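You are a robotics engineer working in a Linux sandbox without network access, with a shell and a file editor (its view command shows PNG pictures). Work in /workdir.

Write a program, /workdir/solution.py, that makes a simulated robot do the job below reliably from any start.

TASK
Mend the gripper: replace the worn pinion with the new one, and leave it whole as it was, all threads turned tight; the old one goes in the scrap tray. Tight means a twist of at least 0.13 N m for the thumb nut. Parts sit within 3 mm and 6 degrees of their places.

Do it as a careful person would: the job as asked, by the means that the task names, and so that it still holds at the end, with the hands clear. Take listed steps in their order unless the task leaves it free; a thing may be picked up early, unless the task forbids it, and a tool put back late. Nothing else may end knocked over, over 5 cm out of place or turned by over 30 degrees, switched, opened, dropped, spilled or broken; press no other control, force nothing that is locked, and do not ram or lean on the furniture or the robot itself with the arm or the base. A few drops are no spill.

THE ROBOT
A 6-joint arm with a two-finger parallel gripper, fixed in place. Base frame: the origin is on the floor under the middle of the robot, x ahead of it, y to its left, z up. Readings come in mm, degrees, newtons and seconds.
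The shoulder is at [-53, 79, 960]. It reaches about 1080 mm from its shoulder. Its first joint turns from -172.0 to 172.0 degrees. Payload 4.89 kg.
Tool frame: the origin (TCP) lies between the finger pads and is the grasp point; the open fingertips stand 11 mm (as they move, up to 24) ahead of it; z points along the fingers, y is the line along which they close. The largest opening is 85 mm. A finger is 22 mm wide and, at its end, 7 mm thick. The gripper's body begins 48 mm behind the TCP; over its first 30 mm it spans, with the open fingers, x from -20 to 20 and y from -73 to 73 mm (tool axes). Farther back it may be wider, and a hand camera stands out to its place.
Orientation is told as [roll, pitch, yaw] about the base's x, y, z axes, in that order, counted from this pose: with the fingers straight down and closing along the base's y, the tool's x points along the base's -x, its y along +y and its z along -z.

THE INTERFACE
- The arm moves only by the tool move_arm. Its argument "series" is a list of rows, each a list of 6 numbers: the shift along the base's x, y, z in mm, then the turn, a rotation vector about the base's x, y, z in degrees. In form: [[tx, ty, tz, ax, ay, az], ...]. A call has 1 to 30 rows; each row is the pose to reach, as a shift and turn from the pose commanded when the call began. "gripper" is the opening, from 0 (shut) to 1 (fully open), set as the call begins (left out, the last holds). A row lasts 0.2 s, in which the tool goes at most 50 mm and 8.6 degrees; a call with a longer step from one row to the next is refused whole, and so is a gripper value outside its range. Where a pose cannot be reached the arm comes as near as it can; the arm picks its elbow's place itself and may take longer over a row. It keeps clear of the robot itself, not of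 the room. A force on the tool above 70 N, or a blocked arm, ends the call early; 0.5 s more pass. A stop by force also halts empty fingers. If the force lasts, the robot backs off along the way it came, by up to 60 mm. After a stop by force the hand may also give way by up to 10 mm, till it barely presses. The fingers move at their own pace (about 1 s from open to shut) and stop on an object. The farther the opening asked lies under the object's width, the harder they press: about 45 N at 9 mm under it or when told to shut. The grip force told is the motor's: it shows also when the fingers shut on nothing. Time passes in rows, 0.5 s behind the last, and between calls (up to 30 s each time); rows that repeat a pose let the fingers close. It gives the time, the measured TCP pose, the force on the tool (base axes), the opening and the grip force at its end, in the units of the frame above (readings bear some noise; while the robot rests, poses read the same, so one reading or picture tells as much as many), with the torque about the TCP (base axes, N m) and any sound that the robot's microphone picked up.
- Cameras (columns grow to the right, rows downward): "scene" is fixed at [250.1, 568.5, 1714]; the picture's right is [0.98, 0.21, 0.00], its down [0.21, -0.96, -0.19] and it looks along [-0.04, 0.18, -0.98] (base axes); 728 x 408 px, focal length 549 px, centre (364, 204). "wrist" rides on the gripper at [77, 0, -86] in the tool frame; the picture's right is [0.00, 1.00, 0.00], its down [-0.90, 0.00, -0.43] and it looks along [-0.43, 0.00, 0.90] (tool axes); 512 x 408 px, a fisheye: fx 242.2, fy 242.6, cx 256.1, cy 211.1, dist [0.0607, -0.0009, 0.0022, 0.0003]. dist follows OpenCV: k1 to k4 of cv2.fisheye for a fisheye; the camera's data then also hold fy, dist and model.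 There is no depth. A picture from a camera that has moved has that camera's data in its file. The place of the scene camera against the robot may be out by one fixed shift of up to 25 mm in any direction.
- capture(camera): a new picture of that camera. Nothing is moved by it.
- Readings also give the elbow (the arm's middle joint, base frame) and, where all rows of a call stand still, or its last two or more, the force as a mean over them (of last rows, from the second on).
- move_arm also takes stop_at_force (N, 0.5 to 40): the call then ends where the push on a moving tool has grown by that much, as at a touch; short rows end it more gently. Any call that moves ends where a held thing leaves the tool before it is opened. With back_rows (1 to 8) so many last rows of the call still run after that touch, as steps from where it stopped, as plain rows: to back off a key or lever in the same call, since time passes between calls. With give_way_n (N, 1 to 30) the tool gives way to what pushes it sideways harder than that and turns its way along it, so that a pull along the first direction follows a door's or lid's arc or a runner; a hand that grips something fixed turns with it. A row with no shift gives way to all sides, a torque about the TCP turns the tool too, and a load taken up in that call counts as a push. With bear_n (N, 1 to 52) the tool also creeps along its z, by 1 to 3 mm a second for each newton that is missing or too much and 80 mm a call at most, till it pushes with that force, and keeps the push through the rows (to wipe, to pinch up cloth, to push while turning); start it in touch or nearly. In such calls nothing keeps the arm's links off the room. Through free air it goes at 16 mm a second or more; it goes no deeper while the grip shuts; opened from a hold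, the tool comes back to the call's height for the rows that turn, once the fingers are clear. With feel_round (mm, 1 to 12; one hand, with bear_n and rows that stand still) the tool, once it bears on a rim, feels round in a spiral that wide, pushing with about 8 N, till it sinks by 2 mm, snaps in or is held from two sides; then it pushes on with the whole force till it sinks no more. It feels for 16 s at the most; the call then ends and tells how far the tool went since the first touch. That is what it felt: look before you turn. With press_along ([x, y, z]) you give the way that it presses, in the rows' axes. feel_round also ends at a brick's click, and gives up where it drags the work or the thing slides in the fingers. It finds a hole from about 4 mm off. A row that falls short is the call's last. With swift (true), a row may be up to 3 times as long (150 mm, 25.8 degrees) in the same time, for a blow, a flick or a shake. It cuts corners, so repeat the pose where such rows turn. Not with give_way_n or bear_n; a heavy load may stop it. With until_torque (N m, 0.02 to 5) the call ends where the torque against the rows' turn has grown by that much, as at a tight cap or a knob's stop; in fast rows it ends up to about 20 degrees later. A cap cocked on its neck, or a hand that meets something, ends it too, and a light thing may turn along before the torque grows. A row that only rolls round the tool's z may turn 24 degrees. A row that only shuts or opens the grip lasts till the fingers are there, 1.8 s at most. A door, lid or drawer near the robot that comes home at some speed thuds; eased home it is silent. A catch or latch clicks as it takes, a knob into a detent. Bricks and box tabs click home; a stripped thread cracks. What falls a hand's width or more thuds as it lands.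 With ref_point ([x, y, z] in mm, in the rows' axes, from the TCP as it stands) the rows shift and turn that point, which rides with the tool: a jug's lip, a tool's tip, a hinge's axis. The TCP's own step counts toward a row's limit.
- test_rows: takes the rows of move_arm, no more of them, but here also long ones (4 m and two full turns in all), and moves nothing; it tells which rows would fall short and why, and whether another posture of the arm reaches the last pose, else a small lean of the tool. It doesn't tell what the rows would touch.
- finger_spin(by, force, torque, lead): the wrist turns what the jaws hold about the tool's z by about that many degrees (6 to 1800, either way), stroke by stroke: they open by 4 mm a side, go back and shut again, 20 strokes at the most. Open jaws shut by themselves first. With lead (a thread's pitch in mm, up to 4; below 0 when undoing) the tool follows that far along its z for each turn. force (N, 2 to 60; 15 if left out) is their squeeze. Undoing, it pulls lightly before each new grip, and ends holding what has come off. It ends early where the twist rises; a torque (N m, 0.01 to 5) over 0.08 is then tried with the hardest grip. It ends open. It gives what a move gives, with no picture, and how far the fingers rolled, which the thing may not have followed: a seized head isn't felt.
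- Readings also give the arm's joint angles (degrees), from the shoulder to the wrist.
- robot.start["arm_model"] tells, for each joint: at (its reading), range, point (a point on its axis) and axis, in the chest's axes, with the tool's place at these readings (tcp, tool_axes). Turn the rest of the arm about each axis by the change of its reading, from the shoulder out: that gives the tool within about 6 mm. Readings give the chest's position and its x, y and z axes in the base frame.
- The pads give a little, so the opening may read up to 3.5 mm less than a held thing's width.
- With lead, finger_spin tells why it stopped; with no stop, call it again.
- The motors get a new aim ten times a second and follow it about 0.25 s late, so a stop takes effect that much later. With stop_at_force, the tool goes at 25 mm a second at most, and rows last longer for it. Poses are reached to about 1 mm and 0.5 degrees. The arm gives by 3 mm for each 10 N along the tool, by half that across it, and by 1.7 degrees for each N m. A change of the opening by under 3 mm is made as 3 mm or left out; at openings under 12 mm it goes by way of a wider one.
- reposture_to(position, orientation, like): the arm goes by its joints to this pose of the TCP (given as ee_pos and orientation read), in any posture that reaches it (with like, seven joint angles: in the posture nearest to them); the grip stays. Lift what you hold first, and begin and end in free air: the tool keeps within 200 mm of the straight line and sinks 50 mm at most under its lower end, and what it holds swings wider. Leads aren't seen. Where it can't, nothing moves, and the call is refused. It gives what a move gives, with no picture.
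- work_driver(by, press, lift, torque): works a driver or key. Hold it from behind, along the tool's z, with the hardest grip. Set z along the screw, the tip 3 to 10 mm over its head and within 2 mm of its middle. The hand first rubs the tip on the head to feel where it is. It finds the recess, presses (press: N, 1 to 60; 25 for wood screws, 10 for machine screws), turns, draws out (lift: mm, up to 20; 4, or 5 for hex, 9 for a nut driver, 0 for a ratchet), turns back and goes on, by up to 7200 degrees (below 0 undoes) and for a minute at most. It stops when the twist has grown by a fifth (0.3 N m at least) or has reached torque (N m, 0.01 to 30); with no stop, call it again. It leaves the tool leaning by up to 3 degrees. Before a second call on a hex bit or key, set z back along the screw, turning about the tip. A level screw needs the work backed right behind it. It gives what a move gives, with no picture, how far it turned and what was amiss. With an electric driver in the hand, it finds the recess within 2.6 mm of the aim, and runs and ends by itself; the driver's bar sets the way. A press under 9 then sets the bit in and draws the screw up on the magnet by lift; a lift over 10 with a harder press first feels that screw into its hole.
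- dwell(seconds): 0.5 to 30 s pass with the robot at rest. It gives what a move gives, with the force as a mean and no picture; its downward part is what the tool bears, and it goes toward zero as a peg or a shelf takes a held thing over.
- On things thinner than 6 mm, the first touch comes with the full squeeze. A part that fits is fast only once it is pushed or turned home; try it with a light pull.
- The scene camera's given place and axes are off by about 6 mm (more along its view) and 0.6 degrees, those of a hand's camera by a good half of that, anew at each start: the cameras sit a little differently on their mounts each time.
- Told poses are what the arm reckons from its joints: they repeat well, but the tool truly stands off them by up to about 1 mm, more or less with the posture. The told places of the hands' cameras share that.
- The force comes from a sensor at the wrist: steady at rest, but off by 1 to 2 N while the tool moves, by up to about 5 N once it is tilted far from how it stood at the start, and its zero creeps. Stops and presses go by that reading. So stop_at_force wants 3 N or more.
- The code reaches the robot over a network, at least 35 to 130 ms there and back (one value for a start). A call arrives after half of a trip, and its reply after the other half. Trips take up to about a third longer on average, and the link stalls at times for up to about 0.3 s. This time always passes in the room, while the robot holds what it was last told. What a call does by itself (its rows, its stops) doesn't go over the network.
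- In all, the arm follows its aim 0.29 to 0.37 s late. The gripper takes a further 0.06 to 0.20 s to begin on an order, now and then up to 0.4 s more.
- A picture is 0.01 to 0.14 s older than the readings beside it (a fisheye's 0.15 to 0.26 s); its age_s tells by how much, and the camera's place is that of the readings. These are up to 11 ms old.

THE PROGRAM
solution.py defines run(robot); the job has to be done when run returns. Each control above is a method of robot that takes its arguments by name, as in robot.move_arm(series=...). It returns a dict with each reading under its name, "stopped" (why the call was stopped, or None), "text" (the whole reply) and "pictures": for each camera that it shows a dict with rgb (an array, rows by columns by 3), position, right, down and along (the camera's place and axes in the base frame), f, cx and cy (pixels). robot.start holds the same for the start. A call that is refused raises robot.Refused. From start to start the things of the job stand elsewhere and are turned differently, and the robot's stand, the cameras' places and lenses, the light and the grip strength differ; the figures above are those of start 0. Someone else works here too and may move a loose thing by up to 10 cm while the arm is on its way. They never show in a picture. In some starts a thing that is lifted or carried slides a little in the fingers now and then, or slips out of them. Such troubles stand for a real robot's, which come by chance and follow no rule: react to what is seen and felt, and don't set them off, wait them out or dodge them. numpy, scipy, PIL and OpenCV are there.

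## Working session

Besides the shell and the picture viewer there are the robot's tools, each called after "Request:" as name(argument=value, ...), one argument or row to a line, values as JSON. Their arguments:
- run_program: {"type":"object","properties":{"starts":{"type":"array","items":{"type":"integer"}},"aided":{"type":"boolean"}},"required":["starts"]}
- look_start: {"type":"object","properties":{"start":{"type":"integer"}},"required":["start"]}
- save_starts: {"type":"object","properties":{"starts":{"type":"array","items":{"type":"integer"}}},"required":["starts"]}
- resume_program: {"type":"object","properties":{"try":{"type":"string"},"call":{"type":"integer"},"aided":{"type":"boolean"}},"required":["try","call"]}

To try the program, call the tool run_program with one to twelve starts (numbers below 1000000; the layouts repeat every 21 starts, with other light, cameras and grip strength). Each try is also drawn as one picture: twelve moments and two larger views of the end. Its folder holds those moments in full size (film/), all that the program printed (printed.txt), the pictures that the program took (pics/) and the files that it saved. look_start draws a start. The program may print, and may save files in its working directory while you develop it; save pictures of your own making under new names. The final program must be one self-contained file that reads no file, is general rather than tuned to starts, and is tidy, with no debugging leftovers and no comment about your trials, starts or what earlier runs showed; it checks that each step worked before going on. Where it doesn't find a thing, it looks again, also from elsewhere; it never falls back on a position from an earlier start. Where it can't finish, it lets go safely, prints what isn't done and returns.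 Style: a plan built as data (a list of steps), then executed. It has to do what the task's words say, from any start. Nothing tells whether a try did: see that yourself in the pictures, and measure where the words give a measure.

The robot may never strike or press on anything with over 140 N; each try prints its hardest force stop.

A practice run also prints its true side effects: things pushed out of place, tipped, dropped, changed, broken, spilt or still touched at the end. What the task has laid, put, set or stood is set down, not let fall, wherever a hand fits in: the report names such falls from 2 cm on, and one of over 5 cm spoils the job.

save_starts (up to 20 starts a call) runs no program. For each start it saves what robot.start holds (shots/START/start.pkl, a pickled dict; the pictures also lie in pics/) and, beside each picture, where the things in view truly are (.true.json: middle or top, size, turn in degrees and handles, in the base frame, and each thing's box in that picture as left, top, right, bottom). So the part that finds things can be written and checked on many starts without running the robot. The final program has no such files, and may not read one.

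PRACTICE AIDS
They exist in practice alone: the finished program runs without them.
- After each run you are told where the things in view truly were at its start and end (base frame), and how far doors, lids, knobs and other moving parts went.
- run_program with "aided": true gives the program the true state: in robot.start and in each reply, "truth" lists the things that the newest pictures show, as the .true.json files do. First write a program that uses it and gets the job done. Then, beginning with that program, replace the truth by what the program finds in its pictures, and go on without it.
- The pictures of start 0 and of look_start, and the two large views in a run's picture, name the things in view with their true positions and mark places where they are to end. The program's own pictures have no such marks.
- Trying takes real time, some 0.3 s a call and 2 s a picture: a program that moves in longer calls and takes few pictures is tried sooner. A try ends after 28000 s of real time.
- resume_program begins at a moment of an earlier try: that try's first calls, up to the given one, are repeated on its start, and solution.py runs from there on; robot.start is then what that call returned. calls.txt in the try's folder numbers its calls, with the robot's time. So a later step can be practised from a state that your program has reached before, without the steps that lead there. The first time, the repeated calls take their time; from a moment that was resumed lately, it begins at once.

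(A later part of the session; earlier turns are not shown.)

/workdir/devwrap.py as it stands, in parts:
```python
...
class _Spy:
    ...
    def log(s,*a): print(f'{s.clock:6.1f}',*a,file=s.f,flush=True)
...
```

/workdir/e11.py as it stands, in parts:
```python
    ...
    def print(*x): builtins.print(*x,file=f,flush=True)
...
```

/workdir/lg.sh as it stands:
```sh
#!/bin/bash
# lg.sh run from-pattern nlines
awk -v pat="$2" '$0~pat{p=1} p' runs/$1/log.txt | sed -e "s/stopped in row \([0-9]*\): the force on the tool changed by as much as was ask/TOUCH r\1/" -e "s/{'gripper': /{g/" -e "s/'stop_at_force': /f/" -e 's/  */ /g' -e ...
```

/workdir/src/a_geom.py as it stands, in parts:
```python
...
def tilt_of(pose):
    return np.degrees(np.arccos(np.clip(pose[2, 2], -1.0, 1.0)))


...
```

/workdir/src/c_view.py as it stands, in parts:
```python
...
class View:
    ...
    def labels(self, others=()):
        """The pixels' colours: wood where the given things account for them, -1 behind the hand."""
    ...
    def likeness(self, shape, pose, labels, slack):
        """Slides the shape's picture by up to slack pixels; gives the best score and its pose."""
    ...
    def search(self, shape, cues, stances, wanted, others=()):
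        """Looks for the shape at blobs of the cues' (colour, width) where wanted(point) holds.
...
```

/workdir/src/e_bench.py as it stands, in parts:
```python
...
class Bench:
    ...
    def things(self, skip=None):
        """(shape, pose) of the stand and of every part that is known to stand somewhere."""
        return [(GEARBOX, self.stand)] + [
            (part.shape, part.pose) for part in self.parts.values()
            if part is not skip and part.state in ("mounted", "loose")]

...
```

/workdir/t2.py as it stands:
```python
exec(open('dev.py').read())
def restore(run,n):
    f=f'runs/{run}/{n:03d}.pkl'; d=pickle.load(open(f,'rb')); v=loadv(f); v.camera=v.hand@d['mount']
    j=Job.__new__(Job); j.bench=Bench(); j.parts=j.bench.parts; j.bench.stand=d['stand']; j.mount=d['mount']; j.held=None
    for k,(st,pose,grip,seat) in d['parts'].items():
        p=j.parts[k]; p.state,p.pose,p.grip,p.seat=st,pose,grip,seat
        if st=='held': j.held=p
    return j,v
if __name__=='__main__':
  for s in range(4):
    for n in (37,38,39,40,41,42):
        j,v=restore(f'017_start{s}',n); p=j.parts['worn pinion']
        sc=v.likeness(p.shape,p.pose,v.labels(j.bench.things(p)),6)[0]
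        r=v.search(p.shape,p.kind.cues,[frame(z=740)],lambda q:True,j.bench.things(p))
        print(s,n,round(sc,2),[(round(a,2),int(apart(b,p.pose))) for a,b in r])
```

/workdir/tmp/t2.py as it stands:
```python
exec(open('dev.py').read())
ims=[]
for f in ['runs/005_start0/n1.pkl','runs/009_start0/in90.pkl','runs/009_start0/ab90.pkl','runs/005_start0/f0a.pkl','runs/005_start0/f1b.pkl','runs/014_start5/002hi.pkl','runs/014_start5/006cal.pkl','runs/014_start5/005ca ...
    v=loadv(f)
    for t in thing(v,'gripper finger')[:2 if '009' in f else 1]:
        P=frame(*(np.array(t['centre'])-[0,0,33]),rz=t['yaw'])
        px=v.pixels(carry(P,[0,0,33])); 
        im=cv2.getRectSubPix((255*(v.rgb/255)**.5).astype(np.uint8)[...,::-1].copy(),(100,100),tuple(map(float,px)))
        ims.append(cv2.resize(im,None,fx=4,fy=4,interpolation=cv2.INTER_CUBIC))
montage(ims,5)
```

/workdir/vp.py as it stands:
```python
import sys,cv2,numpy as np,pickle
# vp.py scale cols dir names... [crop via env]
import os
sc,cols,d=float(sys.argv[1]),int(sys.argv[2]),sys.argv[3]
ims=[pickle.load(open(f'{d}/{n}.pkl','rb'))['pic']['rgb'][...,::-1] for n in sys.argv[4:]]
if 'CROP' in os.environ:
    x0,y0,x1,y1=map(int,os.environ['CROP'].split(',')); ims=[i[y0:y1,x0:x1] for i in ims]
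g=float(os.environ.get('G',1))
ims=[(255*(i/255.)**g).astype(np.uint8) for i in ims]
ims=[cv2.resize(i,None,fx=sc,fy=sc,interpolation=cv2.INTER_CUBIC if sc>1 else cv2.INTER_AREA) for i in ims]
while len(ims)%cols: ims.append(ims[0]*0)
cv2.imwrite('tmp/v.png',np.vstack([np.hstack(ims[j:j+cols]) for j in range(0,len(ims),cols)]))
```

```bash
cd /workdir; cat > ev.sh <<'E'
#!/bin/bash
# ev.sh run from-pattern nlines : events only
./lg.sh $1 "$2" 100000 | grep -v "^ *[0-9.]* #[0-9]\|pic [0-9]\| fit \| dwell " | sed -e 's/\[ /[/g' -e 's/ \]/]/g' | cut -c1-200 | head -${3:-40}
E
chmod +x ev.sh; ./ev.sh 021_start8 "STEP..'scrap" 36; echo; ./ev.sh 021_start1 "STEP..'put_in', 'new" 50
```

```text
 383.9 == STEP ('scrap' 'worn pinion')
 389.8 > still_there True tray loose [460.85 709.71 738.97 0. 0. 0.08] err [0.85 -0.29 -0.53] dyaw 0.1 true [460. 710. 752.] y0.0 t0 est t0
 402.1 > measure_seat worn pinion mounted [209.88 819.63 813.97 0. 0. -0.07] err [-0.12 -0.37 -0.53] dyaw -0.1 true [210. 820. 826.] y0.0 t0 est t0
 412.7 > seize worn pinion held [0.54 0.04 -36.32 0. -0.31 0.] err [0.15 -0.36 -1.52] dyaw -0.2 true [210. 820. 827.] y0.0 t0 est t0
 418.2 ## INJECTED DROP worn pinion [310.6 782.9 917.4]
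 427.7 > still_there True tray loose [459.8 710.01 738.97 0. 0. 0.01] err [-0.2 0.01 -0.53] dyaw 0.0 true [460. 710. 752.] y0.0 t0 est t0
 445.3 > examine False worn pinion lost [312.25 782.67 881.48 -0.1 -0.01 -0.2] err [102.25 -37.31 66.98] dyaw 0.8 true [210. 820. 826.] y-1.0 t0 est t0
 464.6 merit 1.23 tilt 180
 464.6 > examine True worn pinion loose [210.09 820.1 837.56 180. 0. -180.] err [0.09 0.1 0.06] dyaw 1.0 true [210. 820. 826.] y-1.0 t0 est t180
 464.6 > find worn pinion loose [210.09 820.1 837.56 180. 0. -180.] err [0.09 0.1 0.06] dyaw 1.0 true [210. 820. 826.] y-1.0 t0 est t180
 469.2 > still_there False worn pinion lost [210.09 820.1 837.56 180. 0. -180.] err [0.09 0.1 0.06] dyaw 1.0 true [210. 820. 826.] y-1.0 t0 est t180
 469.2 > spot False worn pinion lost [210.09 820.1 837.56 180. 0. -180.] err [0.09 0.1 0.06] dyaw 1.0 true [210. 820. 826.] y-1.0 t0 est t180
 488.1 merit 1.26 tilt 180
 488.1 > examine True worn pinion loose [209.7 820.04 837.43 180. 0. -179.99] err [-0.3 0.04 -0.07] dyaw 1.0 true [210. 820. 826.] y-1.0 t0 est t180
 488.1 > find worn pinion loose [209.7 820.04 837.43 180. 0. -179.99] err [-0.3 0.04 -0.07] dyaw 1.0 true [210. 820. 826.] y-1.0 t0 est t180
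 493.3 > still_there False worn pinion lost [209.7 820.04 837.43 180. 0. -179.99] err [-0.3 0.04 -0.07] dyaw 1.0 true [210. 820. 826.] y-1.0 t0 est t180
 493.3 > spot False worn pinion lost [209.7 820.04 837.43 180. 0. -179.99] err [-0.3 0.04 -0.07] dyaw 1.0 true [210. 820. 826.] y-1.0 t0 est t180
 512.0 merit 0.38 tilt 117
 512.0 > examine False worn pinion lost [209.7 820.04 837.43 180. 0. -179.99] err [-0.3 0.04 -0.07] dyaw 1.0 true [210. 820. 826.] y-1.0 t0 est t180
 527.5 merit 0.24 tilt 0
 527.5 > examine False worn pinion lost [209.7 820.04 837.43 180. 0. -179.99] err [-0.3 0.04 -0.07] dyaw 1.0 true [210. 820. 826.] y-1.0 t0 est t180
 563.3 > examine False worn pinion lost [209.7 820.04 837.43 180. 0. -179.99] err [-0.3 0.04 -0.07] dyaw 1.0 true [210. 820. 826.] y-1.0 t0 est t180
 578.9 merit 1.27 tilt 0
 578.9 > examine True worn pinion loose [209.89 819.81 813.88 0. 0. -11.63] err [-0.11 -0.19 -0.62] dyaw -10.6 true [210. 820. 826.] y-1.0 t0 est t0
 578.9 > find worn pinion loose [209.89 819.81 813.88 0. 0. -11.63] err [-0.11 -0.19 -0.62] dyaw -10.6 true [210. 820. 826.] y-1.0 t0 est t0
 583.8 > still_there False worn pinion lost [209.89 819.81 813.88 0. 0. -11.63] err [-0.11 -0.19 -0.62] dyaw -10.6 true [210. 820. 826.] y-1.0 t0 est t0
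 583.8 > spot False worn pinion lost [209.89 819.81 813.88 0. 0. -11.63] err [-0.11 -0.19 -0.62] dyaw -10.6 true [210. 820. 826.] y-1.0 t0 est t0
 603.4 merit 1.20 tilt 0
 603.4 > examine True worn pinion loose [209.82 819.7 814.35 0. 0. -9.4] err [-0.18 -0.3 -0.15] dyaw -8.4 true [210. 820. 826.] y-1.0 t0 est t0
 603.4 > find worn pinion loose [209.82 819.7 814.35 0. 0. -9.4] err [-0.18 -0.3 -0.15] dyaw -8.4 true [210. 820. 826.] y-1.0 t0 est t0
 608.8 > still_there False worn pinion lost [209.82 819.7 814.35 0. 0. -9.4] err [-0.18 -0.3 -0.15] dyaw -8.4 true [210. 820. 826.] y-1.0 t0 est t0
 608.8 > spot False worn pinion lost [209.82 819.7 814.35 0. 0. -9.4] err [-0.18 -0.3 -0.15] dyaw -8.4 true [210. 820. 826.] y-1.0 t0 est t0
 628.1 merit 0.86 tilt 0
 628.1 > examine True worn pinion loose [213.48 817.93 803.98 0. 0. 12.13] err [3.48 -2.07 -10.52] dyaw -12.6 true [210. 820. 826.] y-1.0 t0 est t0
 628.1 > find worn pinion loose [213.48 817.93 803.98 0. 0. 12.13] err [3.48 -2.07 -10.52] dyaw -12.6 true [210. 820. 826.] y-1.0 t0 est t0
 633.0 > still_there False worn pinion lost [213.48 817.93 803.98 0. 0. 12.13] err [3.48 -2.07 -10.52] dyaw -12.6 true [210. 820. 826.] y-1.0 t0 est t0

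 528.4 == STEP ('put_in' 'new pinion')
 534.9 > still_there True new pinion loose [24.91 795.26 740.12 0. 0. -9.97] err [-0.09 -0.74 0.62] dyaw 1.3 true [25. 796. 751.] y143.0 t0 est t0
 543.2 > seize new pinion held [0.57 0.22 -36.37 0. 0.25 -102.86] err [-1.2 -0.16 -0.36] dyaw 1.1 true [26. 796. 752.] y143.0 t0 est t0
 545.5 ## INJECTED DROP new pinion [24.8 794.9 918.3]
 547.0 !! insert new pinion Slipped('it slipped out of the jaws')
 565.4 merit 1.62 tilt 180
 565.4 > examine True new pinion loose [24.93 794.89 763.12 180. 0. 180.] err [-0.07 -0.11 0.62] dyaw 5.3 true [25. 795. 751.] y149.0 t0 est t180
 565.4 > find new pinion loose [24.93 794.89 763.12 180. 0. 180.] err [-0.07 -0.11 0.62] dyaw 5.3 true [25. 795. 751.] y149.0 t0 est t180
 573.8 > still_there True new pinion loose [21.83 791.97 763.12 180. 0. 180.] err [-3.17 -3.03 0.62] dyaw 5.3 true [25. 795. 751.] y149.0 t0 est t180
 579.7 > still_there True new pinion loose [21.24 792.72 763.12 180. 0. -179.77] err [-3.76 -2.28 0.62] dyaw 5.5 true [25. 795. 751.] y149.0 t0 est t180
 585.8 > still_there True new pinion loose [24.09 791. 763.12 180. 0. -179.77] err [-0.91 -4. 0.62] dyaw 5.5 true [25. 795. 751.] y149.0 t0 est t180
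 592.2 !! seize new pinion Setback('the jaws shut to 15 mm not to about 28 mm')
 599.3 > still_there False new pinion lost [24.09 791. 763.12 180. 0. -179.77] err [-0.91 -6. 0.62] dyaw 3.5 true [25. 797. 751.] y151.0 t0 est t180
 599.3 > spot False new pinion lost [24.09 791. 763.12 180. 0. -179.77] err [-0.91 -6. 0.62] dyaw 3.5 true [25. 797. 751.] y151.0 t0 est t180
 616.3 merit 1.62 tilt 180
 616.3 > examine True new pinion loose [24.78 797.06 763.12 180. 0. 180.] err [-0.22 0.06 0.62] dyaw 3.3 true [25. 797. 751.] y151.0 t0 est t180
 616.3 > find new pinion loose [24.78 797.06 763.12 180. 0. 180.] err [-0.22 0.06 0.62] dyaw 3.3 true [25. 797. 751.] y151.0 t0 est t180
 624.4 > still_there False new pinion lost [24.78 797.06 763.12 180. 0. 180.] err [-0.22 0.06 0.62] dyaw 3.3 true [25. 797. 751.] y151.0 t0 est t180
 624.4 > spot False new pinion lost [24.78 797.06 763.12 180. 0. 180.] err [-0.22 0.06 0.62] dyaw 3.3 true [25. 797. 751.] y151.0 t0 est t180
 640.6 merit 1.61 tilt 180
 640.6 > examine True new pinion loose [24.7 797.1 763.12 180. 0. -180.] err [-0.3 0.1 0.62] dyaw 3.3 true [25. 797. 751.] y151.0 t0 est t180
 640.6 > find new pinion loose [24.7 797.1 763.12 180. 0. -180.] err [-0.3 0.1 0.62] dyaw 3.3 true [25. 797. 751.] y151.0 t0 est t180
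 648.6 > still_there False new pinion lost [24.7 797.1 763.12 180. 0. -180.] err [-0.3 0.1 0.62] dyaw 3.3 true [25. 797. 751.] y151.0 t0 est t180
 648.6 > spot False new pinion lost [24.7 797.1 763.12 180. 0. -180.] err [-0.3 0.1 0.62] dyaw 3.3 true [25. 797. 751.] y151.0 t0 est t180
 665.5 merit 1.62 tilt 180
 665.5 > examine True new pinion loose [24.72 797.05 763.12 180. 0. 180.] err [-0.28 0.05 0.62] dyaw 3.3 true [25. 797. 751.] y151.0 t0 est t180
 665.5 > find new pinion loose [24.72 797.05 763.12 180. 0. 180.] err [-0.28 0.05 0.62] dyaw 3.3 true [25. 797. 751.] y151.0 t0 est t180
 673.7 > still_there False new pinion lost [24.72 797.05 763.12 180. 0. 180.] err [-0.28 0.05 0.62] dyaw 3.3 true [25. 797. 751.] y151.0 t0 est t180
 673.7 > spot False new pinion lost [24.72 797.05 763.12 180. 0. 180.] err [-0.28 0.05 0.62] dyaw 3.3 true [25. 797. 751.] y151.0 t0 est t180
 690.2 merit 1.62 tilt 180
 690.2 > examine True new pinion loose [24.76 797.03 763.12 180. 0. 180.] err [-0.24 0.03 0.62] dyaw 3.3 true [25. 797. 751.] y151.0 t0 est t180
 690.2 > find new pinion loose [24.76 797.03 763.12 180. 0. 180.] err [-0.24 0.03 0.62] dyaw 3.3 true [25. 797. 751.] y151.0 t0 est t180
 699.0 > still_there True new pinion loose [23.06 793.3 763.12 180. 0. 180.] err [-1.94 -3.7 0.62] dyaw 3.3 true [25. 797. 751.] y151.0 t0 est t180
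 705.7 !! seize new pinion Setback('the jaws shut to 16 mm not to about 28 mm')
 713.7 > still_there True new pinion loose [20.06 796.35 763.12 180. 0. 180.] err [-2.94 -3.65 0.62] dyaw 8.3 true [23. 800. 751.] y146.0 t0 est t180
 721.8 > seize new pinion held [3.07 0.16 -12.57 0. -153.85 60.] err [-3.9 -5.35 -0.23] dyaw -3.3 true [24. 802. 752.] y149.0 t1 est t180
 729.6 > inspect new pinion held [3.1 0.17 -12.33 0. -153.76 60.] err [-0.26 0.39 5.42] dyaw -3.6 true [-130. 769. 783.] y59.0 t89 est t90
 737.1 > inspect new pinion held [3.12 0.17 -12.39 0. -153.64 60.] err [-0.08 -0.43 5.4] dyaw -2.9 true [-151. 694. 784.] y59.0 t90 est t90
 769.7 merit 1.60 tilt 180
 769.7 > examine True new pinion loose [-239.72 715.29 763.12 180. 0. 180.] err [-0.72 -0.71 0.62] dyaw -1.1 true [-239. 716. 751.] y104.0 t0 est t180
 769.7 > find new pinion loose [-239.72 715.29 763.12 180. 0. 180.] err [-0.72 -0.71 0.62] dyaw -1.1 true [-239. 716. 751.] y104.0 t0 est t180
 782.1 > still_there True new pinion loose [-244.79 717.87 763.12 180. 0. -179.94] err [-5.79 1.87 0.62] dyaw -1.1 true [-239. 716. 751.] y104.0 t0 est t180
 790.1 > seize new pinion held [7.35 0.04 -13.22 -0. -135.97 -0.] err [-4.64 0.01 0.8] dyaw -0.2 true [-239. 718. 752.] y103.0 t0 est t180
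 795.9 > inspect new pinion held [7.28 0.01 -13.03 -0. -136.29 -0.] err [0.61 -0.43 4.62] dyaw -12.7 true [-191. 815. 784.] y90.0 t90 est t90
 800.9 > let_go new pinion loose [-178.69 814.55 760.43 0.29 -89.99 -0.02] err [0.81 -0.49 4.43] dyaw 12.8 true [-191. 815. 756.] y90.0 t90 est t90
 817.8 merit 1.45 tilt 93
 817.8 > examine True new pinion loose [-202.43 813.71 757.04 -2.39 92.48 2.53] err [0.06 -1. 0.54] dyaw -10.3 true [-191. 815. 756.] y90.0 t90 est t93
 824.2 > still_there True new pinion loose [-202.53 814.26 757.04 0.82 92.51 0.54] err [-0.04 -0.84 0.54] dyaw -12.3 true [-191. 815. 756.] y90.0 t90 est t93
 832.4 > seize new pinion held [5.98 0.04 -25.02 0. -48.45 -178.95] err [0.38 -0.17 0.08] dyaw -12.7 true [-191. 814. 756.] y90.0 t90 est t93
 839.6 > inspect new pinion held [5.93 0.03 -24.81 0. -47.89 -178.95] err [-0.76 -0.77 1.53] dyaw 2.0 true [-150. 875. 787.] y146.0 t9 est t11
```

```bash
cd /workdir; ./ev.sh 021_start1 "STEP..'scrap" 14; echo; ./ev.sh 021_start2 "STEP..'scrap" 22; echo;  ./lg.sh 021_start2 "STEP..'screw_on" 200 | grep -A42 "torque grew" | head -44 | cut -c1-150
```

```text
 402.0 == STEP ('scrap' 'worn pinion')
 407.9 > still_there True tray loose [459.47 759.45 740.07 0. 0. 0.49] err [-0.53 -0.55 0.57] dyaw 0.5 true [460. 760. 752.] y0.0 t0 est t0
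 419.9 > measure_seat worn pinion mounted [209.24 869.83 815.07 0. 0. 0.05] err [-0.76 -0.17 0.57] dyaw 0.0 true [210. 870. 826.] y0.0 t0 est t0
 430.2 > seize worn pinion held [1.75 0. -35.7 0. -0.12 0.] err [0.44 0.06 -0.4] dyaw 0.1 true [210. 870. 827.] y0.0 t0 est t0
 436.6 > still_there True tray loose [459.93 759.92 740.07 0. 0. 0.51] err [-0.07 -0.08 0.57] dyaw 0.5 true [460. 760. 752.] y0.0 t0 est t0
 439.1 ## INJECTED DROP worn pinion [457.8 759.5 877.9]
 446.7 > still_there True tray loose [460.25 759.66 740.07 0. 0. 0.24] err [-0.75 -0.34 0.57] dyaw 0.2 true [461. 760. 752.] y0.0 t0 est t0
 463.1 merit 1.39 tilt 90
 463.1 > examine True worn pinion loose [477.06 761.22 758.66 54.54 -71.59 -142.7] err [-0.09 0.26 1.66] dyaw -12.6 true [468. 754. 757.] y127.0 t90 est t90
 463.1 > find worn pinion loose [477.06 761.22 758.66 54.54 -71.59 -142.7] err [-0.09 0.26 1.66] dyaw -12.6 true [468. 754. 757.] y127.0 t90 est t90
 473.1 > still_there True worn pinion loose [475.47 760.99 758.66 54.18 -71.86 -142.98] err [-1.71 0.07 1.66] dyaw -12.8 true [468. 754. 757.] y127.0 t90 est t90
 480.8 > seize worn pinion held [6.42 0.23 -24.95 0. -54.01 -180.] err [-2.21 -0.82 1.39] dyaw 12.7 true [468. 755. 757.] y127.0 t90 est t90
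 484.9 > still_there True tray loose [460.19 759.93 740.07 0. 0. 0.14] err [-0.81 -0.07 0.57] dyaw 0.1 true [461. 760. 752.] y0.0 t0 est t0
 492.4 > inspect worn pinion held [6.4 0.24 -25.57 0. -53.91 -180.] err [-0.25 -0.04 2.69] dyaw -2.1 true [461. 760. 792.] y-55.0 t24 est t24

 457.3 == STEP ('scrap' 'worn pinion')
 462.8 > still_there True tray loose [560.25 658.98 740.07 0. 0. 0.9] err [0.25 -1.02 0.57] dyaw 0.9 true [560. 660. 752.] y0.0 t0 est t0
 474.4 > measure_seat worn pinion mounted [310.1 769.89 815.07 0. 0. -0.03] err [0.1 -0.11 0.57] dyaw -0.0 true [310. 770. 826.] y0.0 t0 est t0
 485.6 > seize worn pinion held [0.44 -0.05 -35.71 0. 0.36 0.] err [1.04 0.08 0.6] dyaw 0.2 true [310. 770. 826.] y0.0 t0 est t0
 491.7 > still_there True tray loose [559.92 659.8 740.07 0. 0. -0.05] err [-0.08 -0.2 0.57] dyaw -0.1 true [560. 660. 752.] y0.0 t0 est t0
 494.1 ## INJECTED DROP worn pinion [558.3 659.5 877.9]
 501.4 > still_there True tray loose [560.79 660.07 740.07 0. 0. 0.81] err [0.79 -0.93 0.57] dyaw 0.8 true [560. 661. 752.] y0.0 t0 est t0
 517.1 merit 1.23 tilt 0
 517.1 > examine True worn pinion loose [518.95 682.89 744.12 0. 0. -0.4] err [-0.05 -0.11 0.62] dyaw -2.3 true [519. 683. 755.] y-101.0 t0 est t0
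 517.1 > find worn pinion loose [518.95 682.89 744.12 0. 0. -0.4] err [-0.05 -0.11 0.62] dyaw -2.3 true [519. 683. 755.] y-101.0 t0 est t0
 522.0 > still_there True worn pinion loose [518.99 683.06 744.12 0. 0. 0.09] err [-0.01 0.06 0.62] dyaw -1.8 true [519. 683. 755.] y-101.0 t0 est t0
 527.5 !! seize worn pinion Setback('the hand met something on its way down')
 533.9 > still_there True tray loose [558.05 664.17 740.07 0. 0. -0.41] err [-1.95 1.17 0.57] dyaw 0.6 true [560. 663. 752.] y-1.0 t0 est t0
 536.6 > still_there True worn pinion loose [519.1 684.89 744.12 0. 0. 1.26] err [0.1 -0.11 0.62] dyaw 0.4 true [519. 685. 755.] y-102.0 t0 est t0
 544.6 > still_there True worn pinion loose [519.09 684.64 744.12 0. 0. 3.24] err [0.09 -0.36 0.62] dyaw 2.4 true [519. 685. 755.] y-102.0 t0 est t0
 551.6 > seize worn pinion held [0.49 0. -38.64 0. 0. 0.] err [-0.12 -0.28 -0.34] dyaw 10.2 true [520. 686. 756.] y-110.0 t0 est t0
 555.1 > still_there True tray loose [560.06 657.71 740.07 0. 0. -0.56] err [0.06 1.71 0.57] dyaw -0.6 true [560. 656. 752.] y0.0 t0 est t0
 558.3 > inspect worn pinion held [0.52 -0.01 -38.29 0. -0.06 0.] err [-0.39 -0.09 0.71] dyaw 10.2 true [560. 658. 789.] y-110.0 t0 est t0
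 564.1 > let_go worn pinion loose [559.64 658.15 744.71 0.2 0.05 3.1] err [-0.35 0.11 1.21] dyaw 10.2 true [560. 658. 755.] y-110.0 t0 est t0
 566.2 > still_there True worn pinion loose [559.43 657.8 744.71 0.2 0.05 -6.] err [-0.56 -0.24 1.21] dyaw 1.1 true [560. 658. 755.] y-110.0 t0 est t0
 570.4 > still_there True tray loose [560.7 655.38 740.07 0. 0. 0.4] err [0.7 -0.62 0.57] dyaw 0.4 true [560. 656. 752.] y0.0 t0 est t0
 573.0 > still_there True worn pinion loose [559.58 657.78 744.71 0.2 0.05 -6.89] err [-0.41 -0.26 1.21] dyaw 0.3 true [560. 658. 755.] y-110.0 t0 est t0

 755.1 #443 n16 {'until_torque': 0.08} [232.3 770.0 870.0] [0.0 0.1 -48.3] F [0.2 0.2 -0.2] Mz -0.07 w 20.3 stopped in row 15: the torque grew by the 
 756.3 #444 n1 {g31} [232.3 770.0 870.0] [0.0 0.1 -48.3] F [0.11 0.04 -0.13] Mz 0.01 w 31.6 
 757.1 #445 n1 {} [232.3 770.0 870.0] [0.0 0.1 -48.3] F [0.1 -0.2 -0.4] Mz 0.01 w 31.6 
 760.7 #446 n14 {} [232.4 770.1 870.0] [0.0 0.0 -132.1] F [0.4 0.4 0.0] Mz -0.01 w 31.6 
 762.1 #447 n1 {g0} [232.5 770.2 870.3] [0.0 0.0 -132.1] F [0.45 0.17 0.04] Mz -0.02 w 21.1 
 767.1 #452 n1 {} [232.5 770.2 870.3] [0.0 0.0 -140.0] F [0.0 0.4 -0.2] Mz 0.13 w 20.3 
 768.0 #453 n1 {} [232.5 770.2 870.3] [0.0 0.0 -143.8] F [0.1 -0.3 -0.2] Mz 0.1 w 20.3 
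 768.8 #454 n1 {} [232.6 770.1 870.3] [0.0 0.0 -148.0] F [0.1 0.1 0.4] Mz 0.16 w 20.3 
 769.6 #455 n1 {} [232.6 770.1 870.2] [0.0 0.0 -151.9] F [0.3 0.1 0.0] Mz 0.22 w 20.3 
 770.7 dwell [232.6 770.1 870.2] [0.0 0.0 -152.1] [-0.2 -0.3 0.4] [0.07 -0.06 0.1]
 771.7 dwell [232.6 770.1 870.2] [0.0 0.0 -152.1] [0.4 1.4 0.1] [-0.09 0.0 0.09]
 772.8 dwell [232.6 770.1 870.2] [0.0 0.0 -152.2] [0.0 -1.1 0.7] [-0.04 0.12 0.06]
 773.6 #459 n1 {} [232.6 770.1 870.2] [0.0 0.0 -155.9] F [0.0 -0.3 0.1] Mz 0.3 w 20.3 
 776.8 dwell [232.6 770.1 870.2] [0.0 0.0 -156.1] [-0.2 -0.4 -0.3] [0.13 -0.04 0.07]
 777.6 #463 n1 {} [232.6 770.1 870.2] [0.0 0.0 -163.6] F [0.4 0.1 -0.3] Mz 0.42 w 20.7 
 778.6 dwell [232.6 770.1 870.2] [0.0 0.0 -163.9] [0.0 -0.3 -0.1] [0.19 -0.01 0.2]
 779.7 dwell [232.6 770.1 870.2] [0.0 0.0 -164.0] [-0.1 -0.6 0.1] [0.17 0.06 0.18]
 780.7 dwell [232.6 770.1 870.2] [0.0 0.0 -164.1] [-0.2 -0.3 -0.3] [0.14 -0.06 0.17]
 781.6 #467 n1 {} [232.6 770.0 870.2] [0.0 0.0 -167.5] F [-0.2 -0.6 0.0] Mz 0.42 w 20.7 
 782.6 dwell [232.6 770.0 870.2] [0.0 0.0 -167.8] [-0.1 -0.9 0.6] [-0.1 0.08 0.24]
 783.7 dwell [232.6 770.0 870.2] [0.0 0.0 -167.9] [0.4 0.9 0.0] [-0.14 0.02 0.19]
 784.7 dwell [232.6 770.0 870.2] [0.0 0.0 -167.9] [-0.1 -0.4 -0.2] [0.19 -0.06 0.21]
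 785.9 #471 n1 {g31} [232.6 770.0 870.2] [0.0 0.0 -168.2] F [-0.06 0.07 -0.05] Mz 0.01 w 30.8 
 785.9 > tighten True left nut mounted [232.2 769.86 843.07 0. 0. -0.03] err [ 0.2 -0.14 0.57] dyaw -0.0 true [232. 770. 850.] y38.0 t0 est t0
 787.0 #472 n2 {} [232.5 770.0 929.8] [0.0 0.0 -168.2] F [0.0 0.1 -0.6] Mz 0.01 w 30.8 
 787.0 == STEP ('screw_on' 'right nut')
 790.5 #473 n11 {g42} [490.2 789.9 832.1] [-0.2 0.1 -142.3] F [0.3 0.0 0.3] Mz 0.0 w 41.7 
 791.5 pic 070
 791.5 fit [-0.55 -0.56 0. 0. 0. 0. ] agree 0.92
 791.5 > still_there True right nut loose [ 490.23 789.95 740.57 0.1 0.19 -142.5 ] err [ 0.26 -0.07 1.07] dyaw -0.5 true [490. 790. 747.] y59.0 t0 est
 793.0 #476 n1 {} [490.1 790.0 831.5] [-0.2 0.1 -142.3] F [0.2 0.0 -0.2] Mz -0.01 w 41.7 
 794.5 #477 n1 {g34} [490.0 789.5 791.8] [-0.2 0.1 -142.3] F [0.0 0.0 -0.2] Mz 0.0 w 33.5 
 796.5 #478 n7 {f7} [489.8 789.7 766.1] [-0.2 0.1 -142.3] F [0.3 0.4 0.2] Mz 0.02 w 33.5 
 797.9 #479 n1 {g0} [489.7 789.7 766.1] [-0.2 0.1 -142.3] F [0.18 0.17 0.09] Mz 0.04 w 20.3 
 799.0 pic 071
 799.0 fit [ 0.2 -0.01 0. -0. -0.07 -0. ] agree 0.85
 799.0 > seize right nut held [ -0.33 -0.01 -25.53 -0. -0.26 0. ] err [-0.04 -0. 0.07] dyaw -0.3 true [490. 790. 748.] y59.0 t0 est t0
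 801.4 #482 n8 {} [387.0 770.4 901.8] [0.2 0.2 -141.8] F [0.2 0.1 -0.7] Mz 0.0 w 20.3 
 802.5 pic 072
 802.5 fit [ 0.06 0.01 0.01 -0. -0.14 -0. ] agree 0.88
 802.5 > inspect right nut held [ -0.27 -0.01 -25.52 -0. -0.4 0. ] err [-0.36 -0.51 0.48] dyaw 0.2 true [388. 771. 883.] y60.0 t0 est t0
 804.1 #485 n1 {} [386.7 769.3 881.7] [0.0 0.5 -141.8] F [0.3 -0.2 -0.2] Mz 0.01 w 20.3 
 805.0 #486 n1 {} [388.5 769.7 881.4] [-0.1 0.5 -141.8] F [0.4 -0.3 -0.5] Mz 0.01 w 20.3 
--
```

```bash
cd /workdir; python3 vp.py 2 2 runs/021_start8 $(grep -B1 -m1 "still_there False" runs/021_start8/log.txt >/dev/null; awk '/pic [0-9]/{p=$3} /still_there False/{print p; exit}' runs/021_start8/log.txt) $(awk '/pic [0-9]/{p=$3} /seize  *new pinion held/{print p; n++; if(n==2) exit}' runs/021_start1/log.txt | tail -1 | sed 's/^/..\/021_start1\//'); cat > t8.py <<'E'
exec(open('t2.py').read().split("if __name__")[0])
import re
for run,name in (('021_start8','worn pinion'),('021_start1','new pinion')):
    p=None; out=[]
    for l in open(f'runs/{run}/log.txt'):
        m=re.search(r'pic (\d+)',l)
        if m: p=int(m.group(1))
        if 'still_there' in l and name in l:
            j,v=restore(run,p); q=j.parts[name]
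            out.append(f"{p}:{v.likeness(q.shape,q.pose,v.labels(j.bench.things(q)),6)[0]:.2f}/{tilt_of(q.pose):.0f}")
    print(run,*out)
E
python3 t8.py
```

```text
021_start8 45:0.18/180 50:0.15/180 67:0.25/0 72:0.24/0 77:0.27/0 105:0.18/180 114:0.36/90 123:0.26/180 131:0.20/180 136:0.20/180 141:0.18/180 146:0.19/178 153:0.19/180 158:0.26/0 163:0.18/180 168:0.28/0
021_start1 54:0.75/0 60:0.71/180 61:0.63/180 62:0.71/180 63:0.71/180 68:0.71/180 73:0.70/180 78:0.70/180 83:0.71/180 84:0.72/180 92:0.58/180 98:0.64/93 104:0.76/0
```

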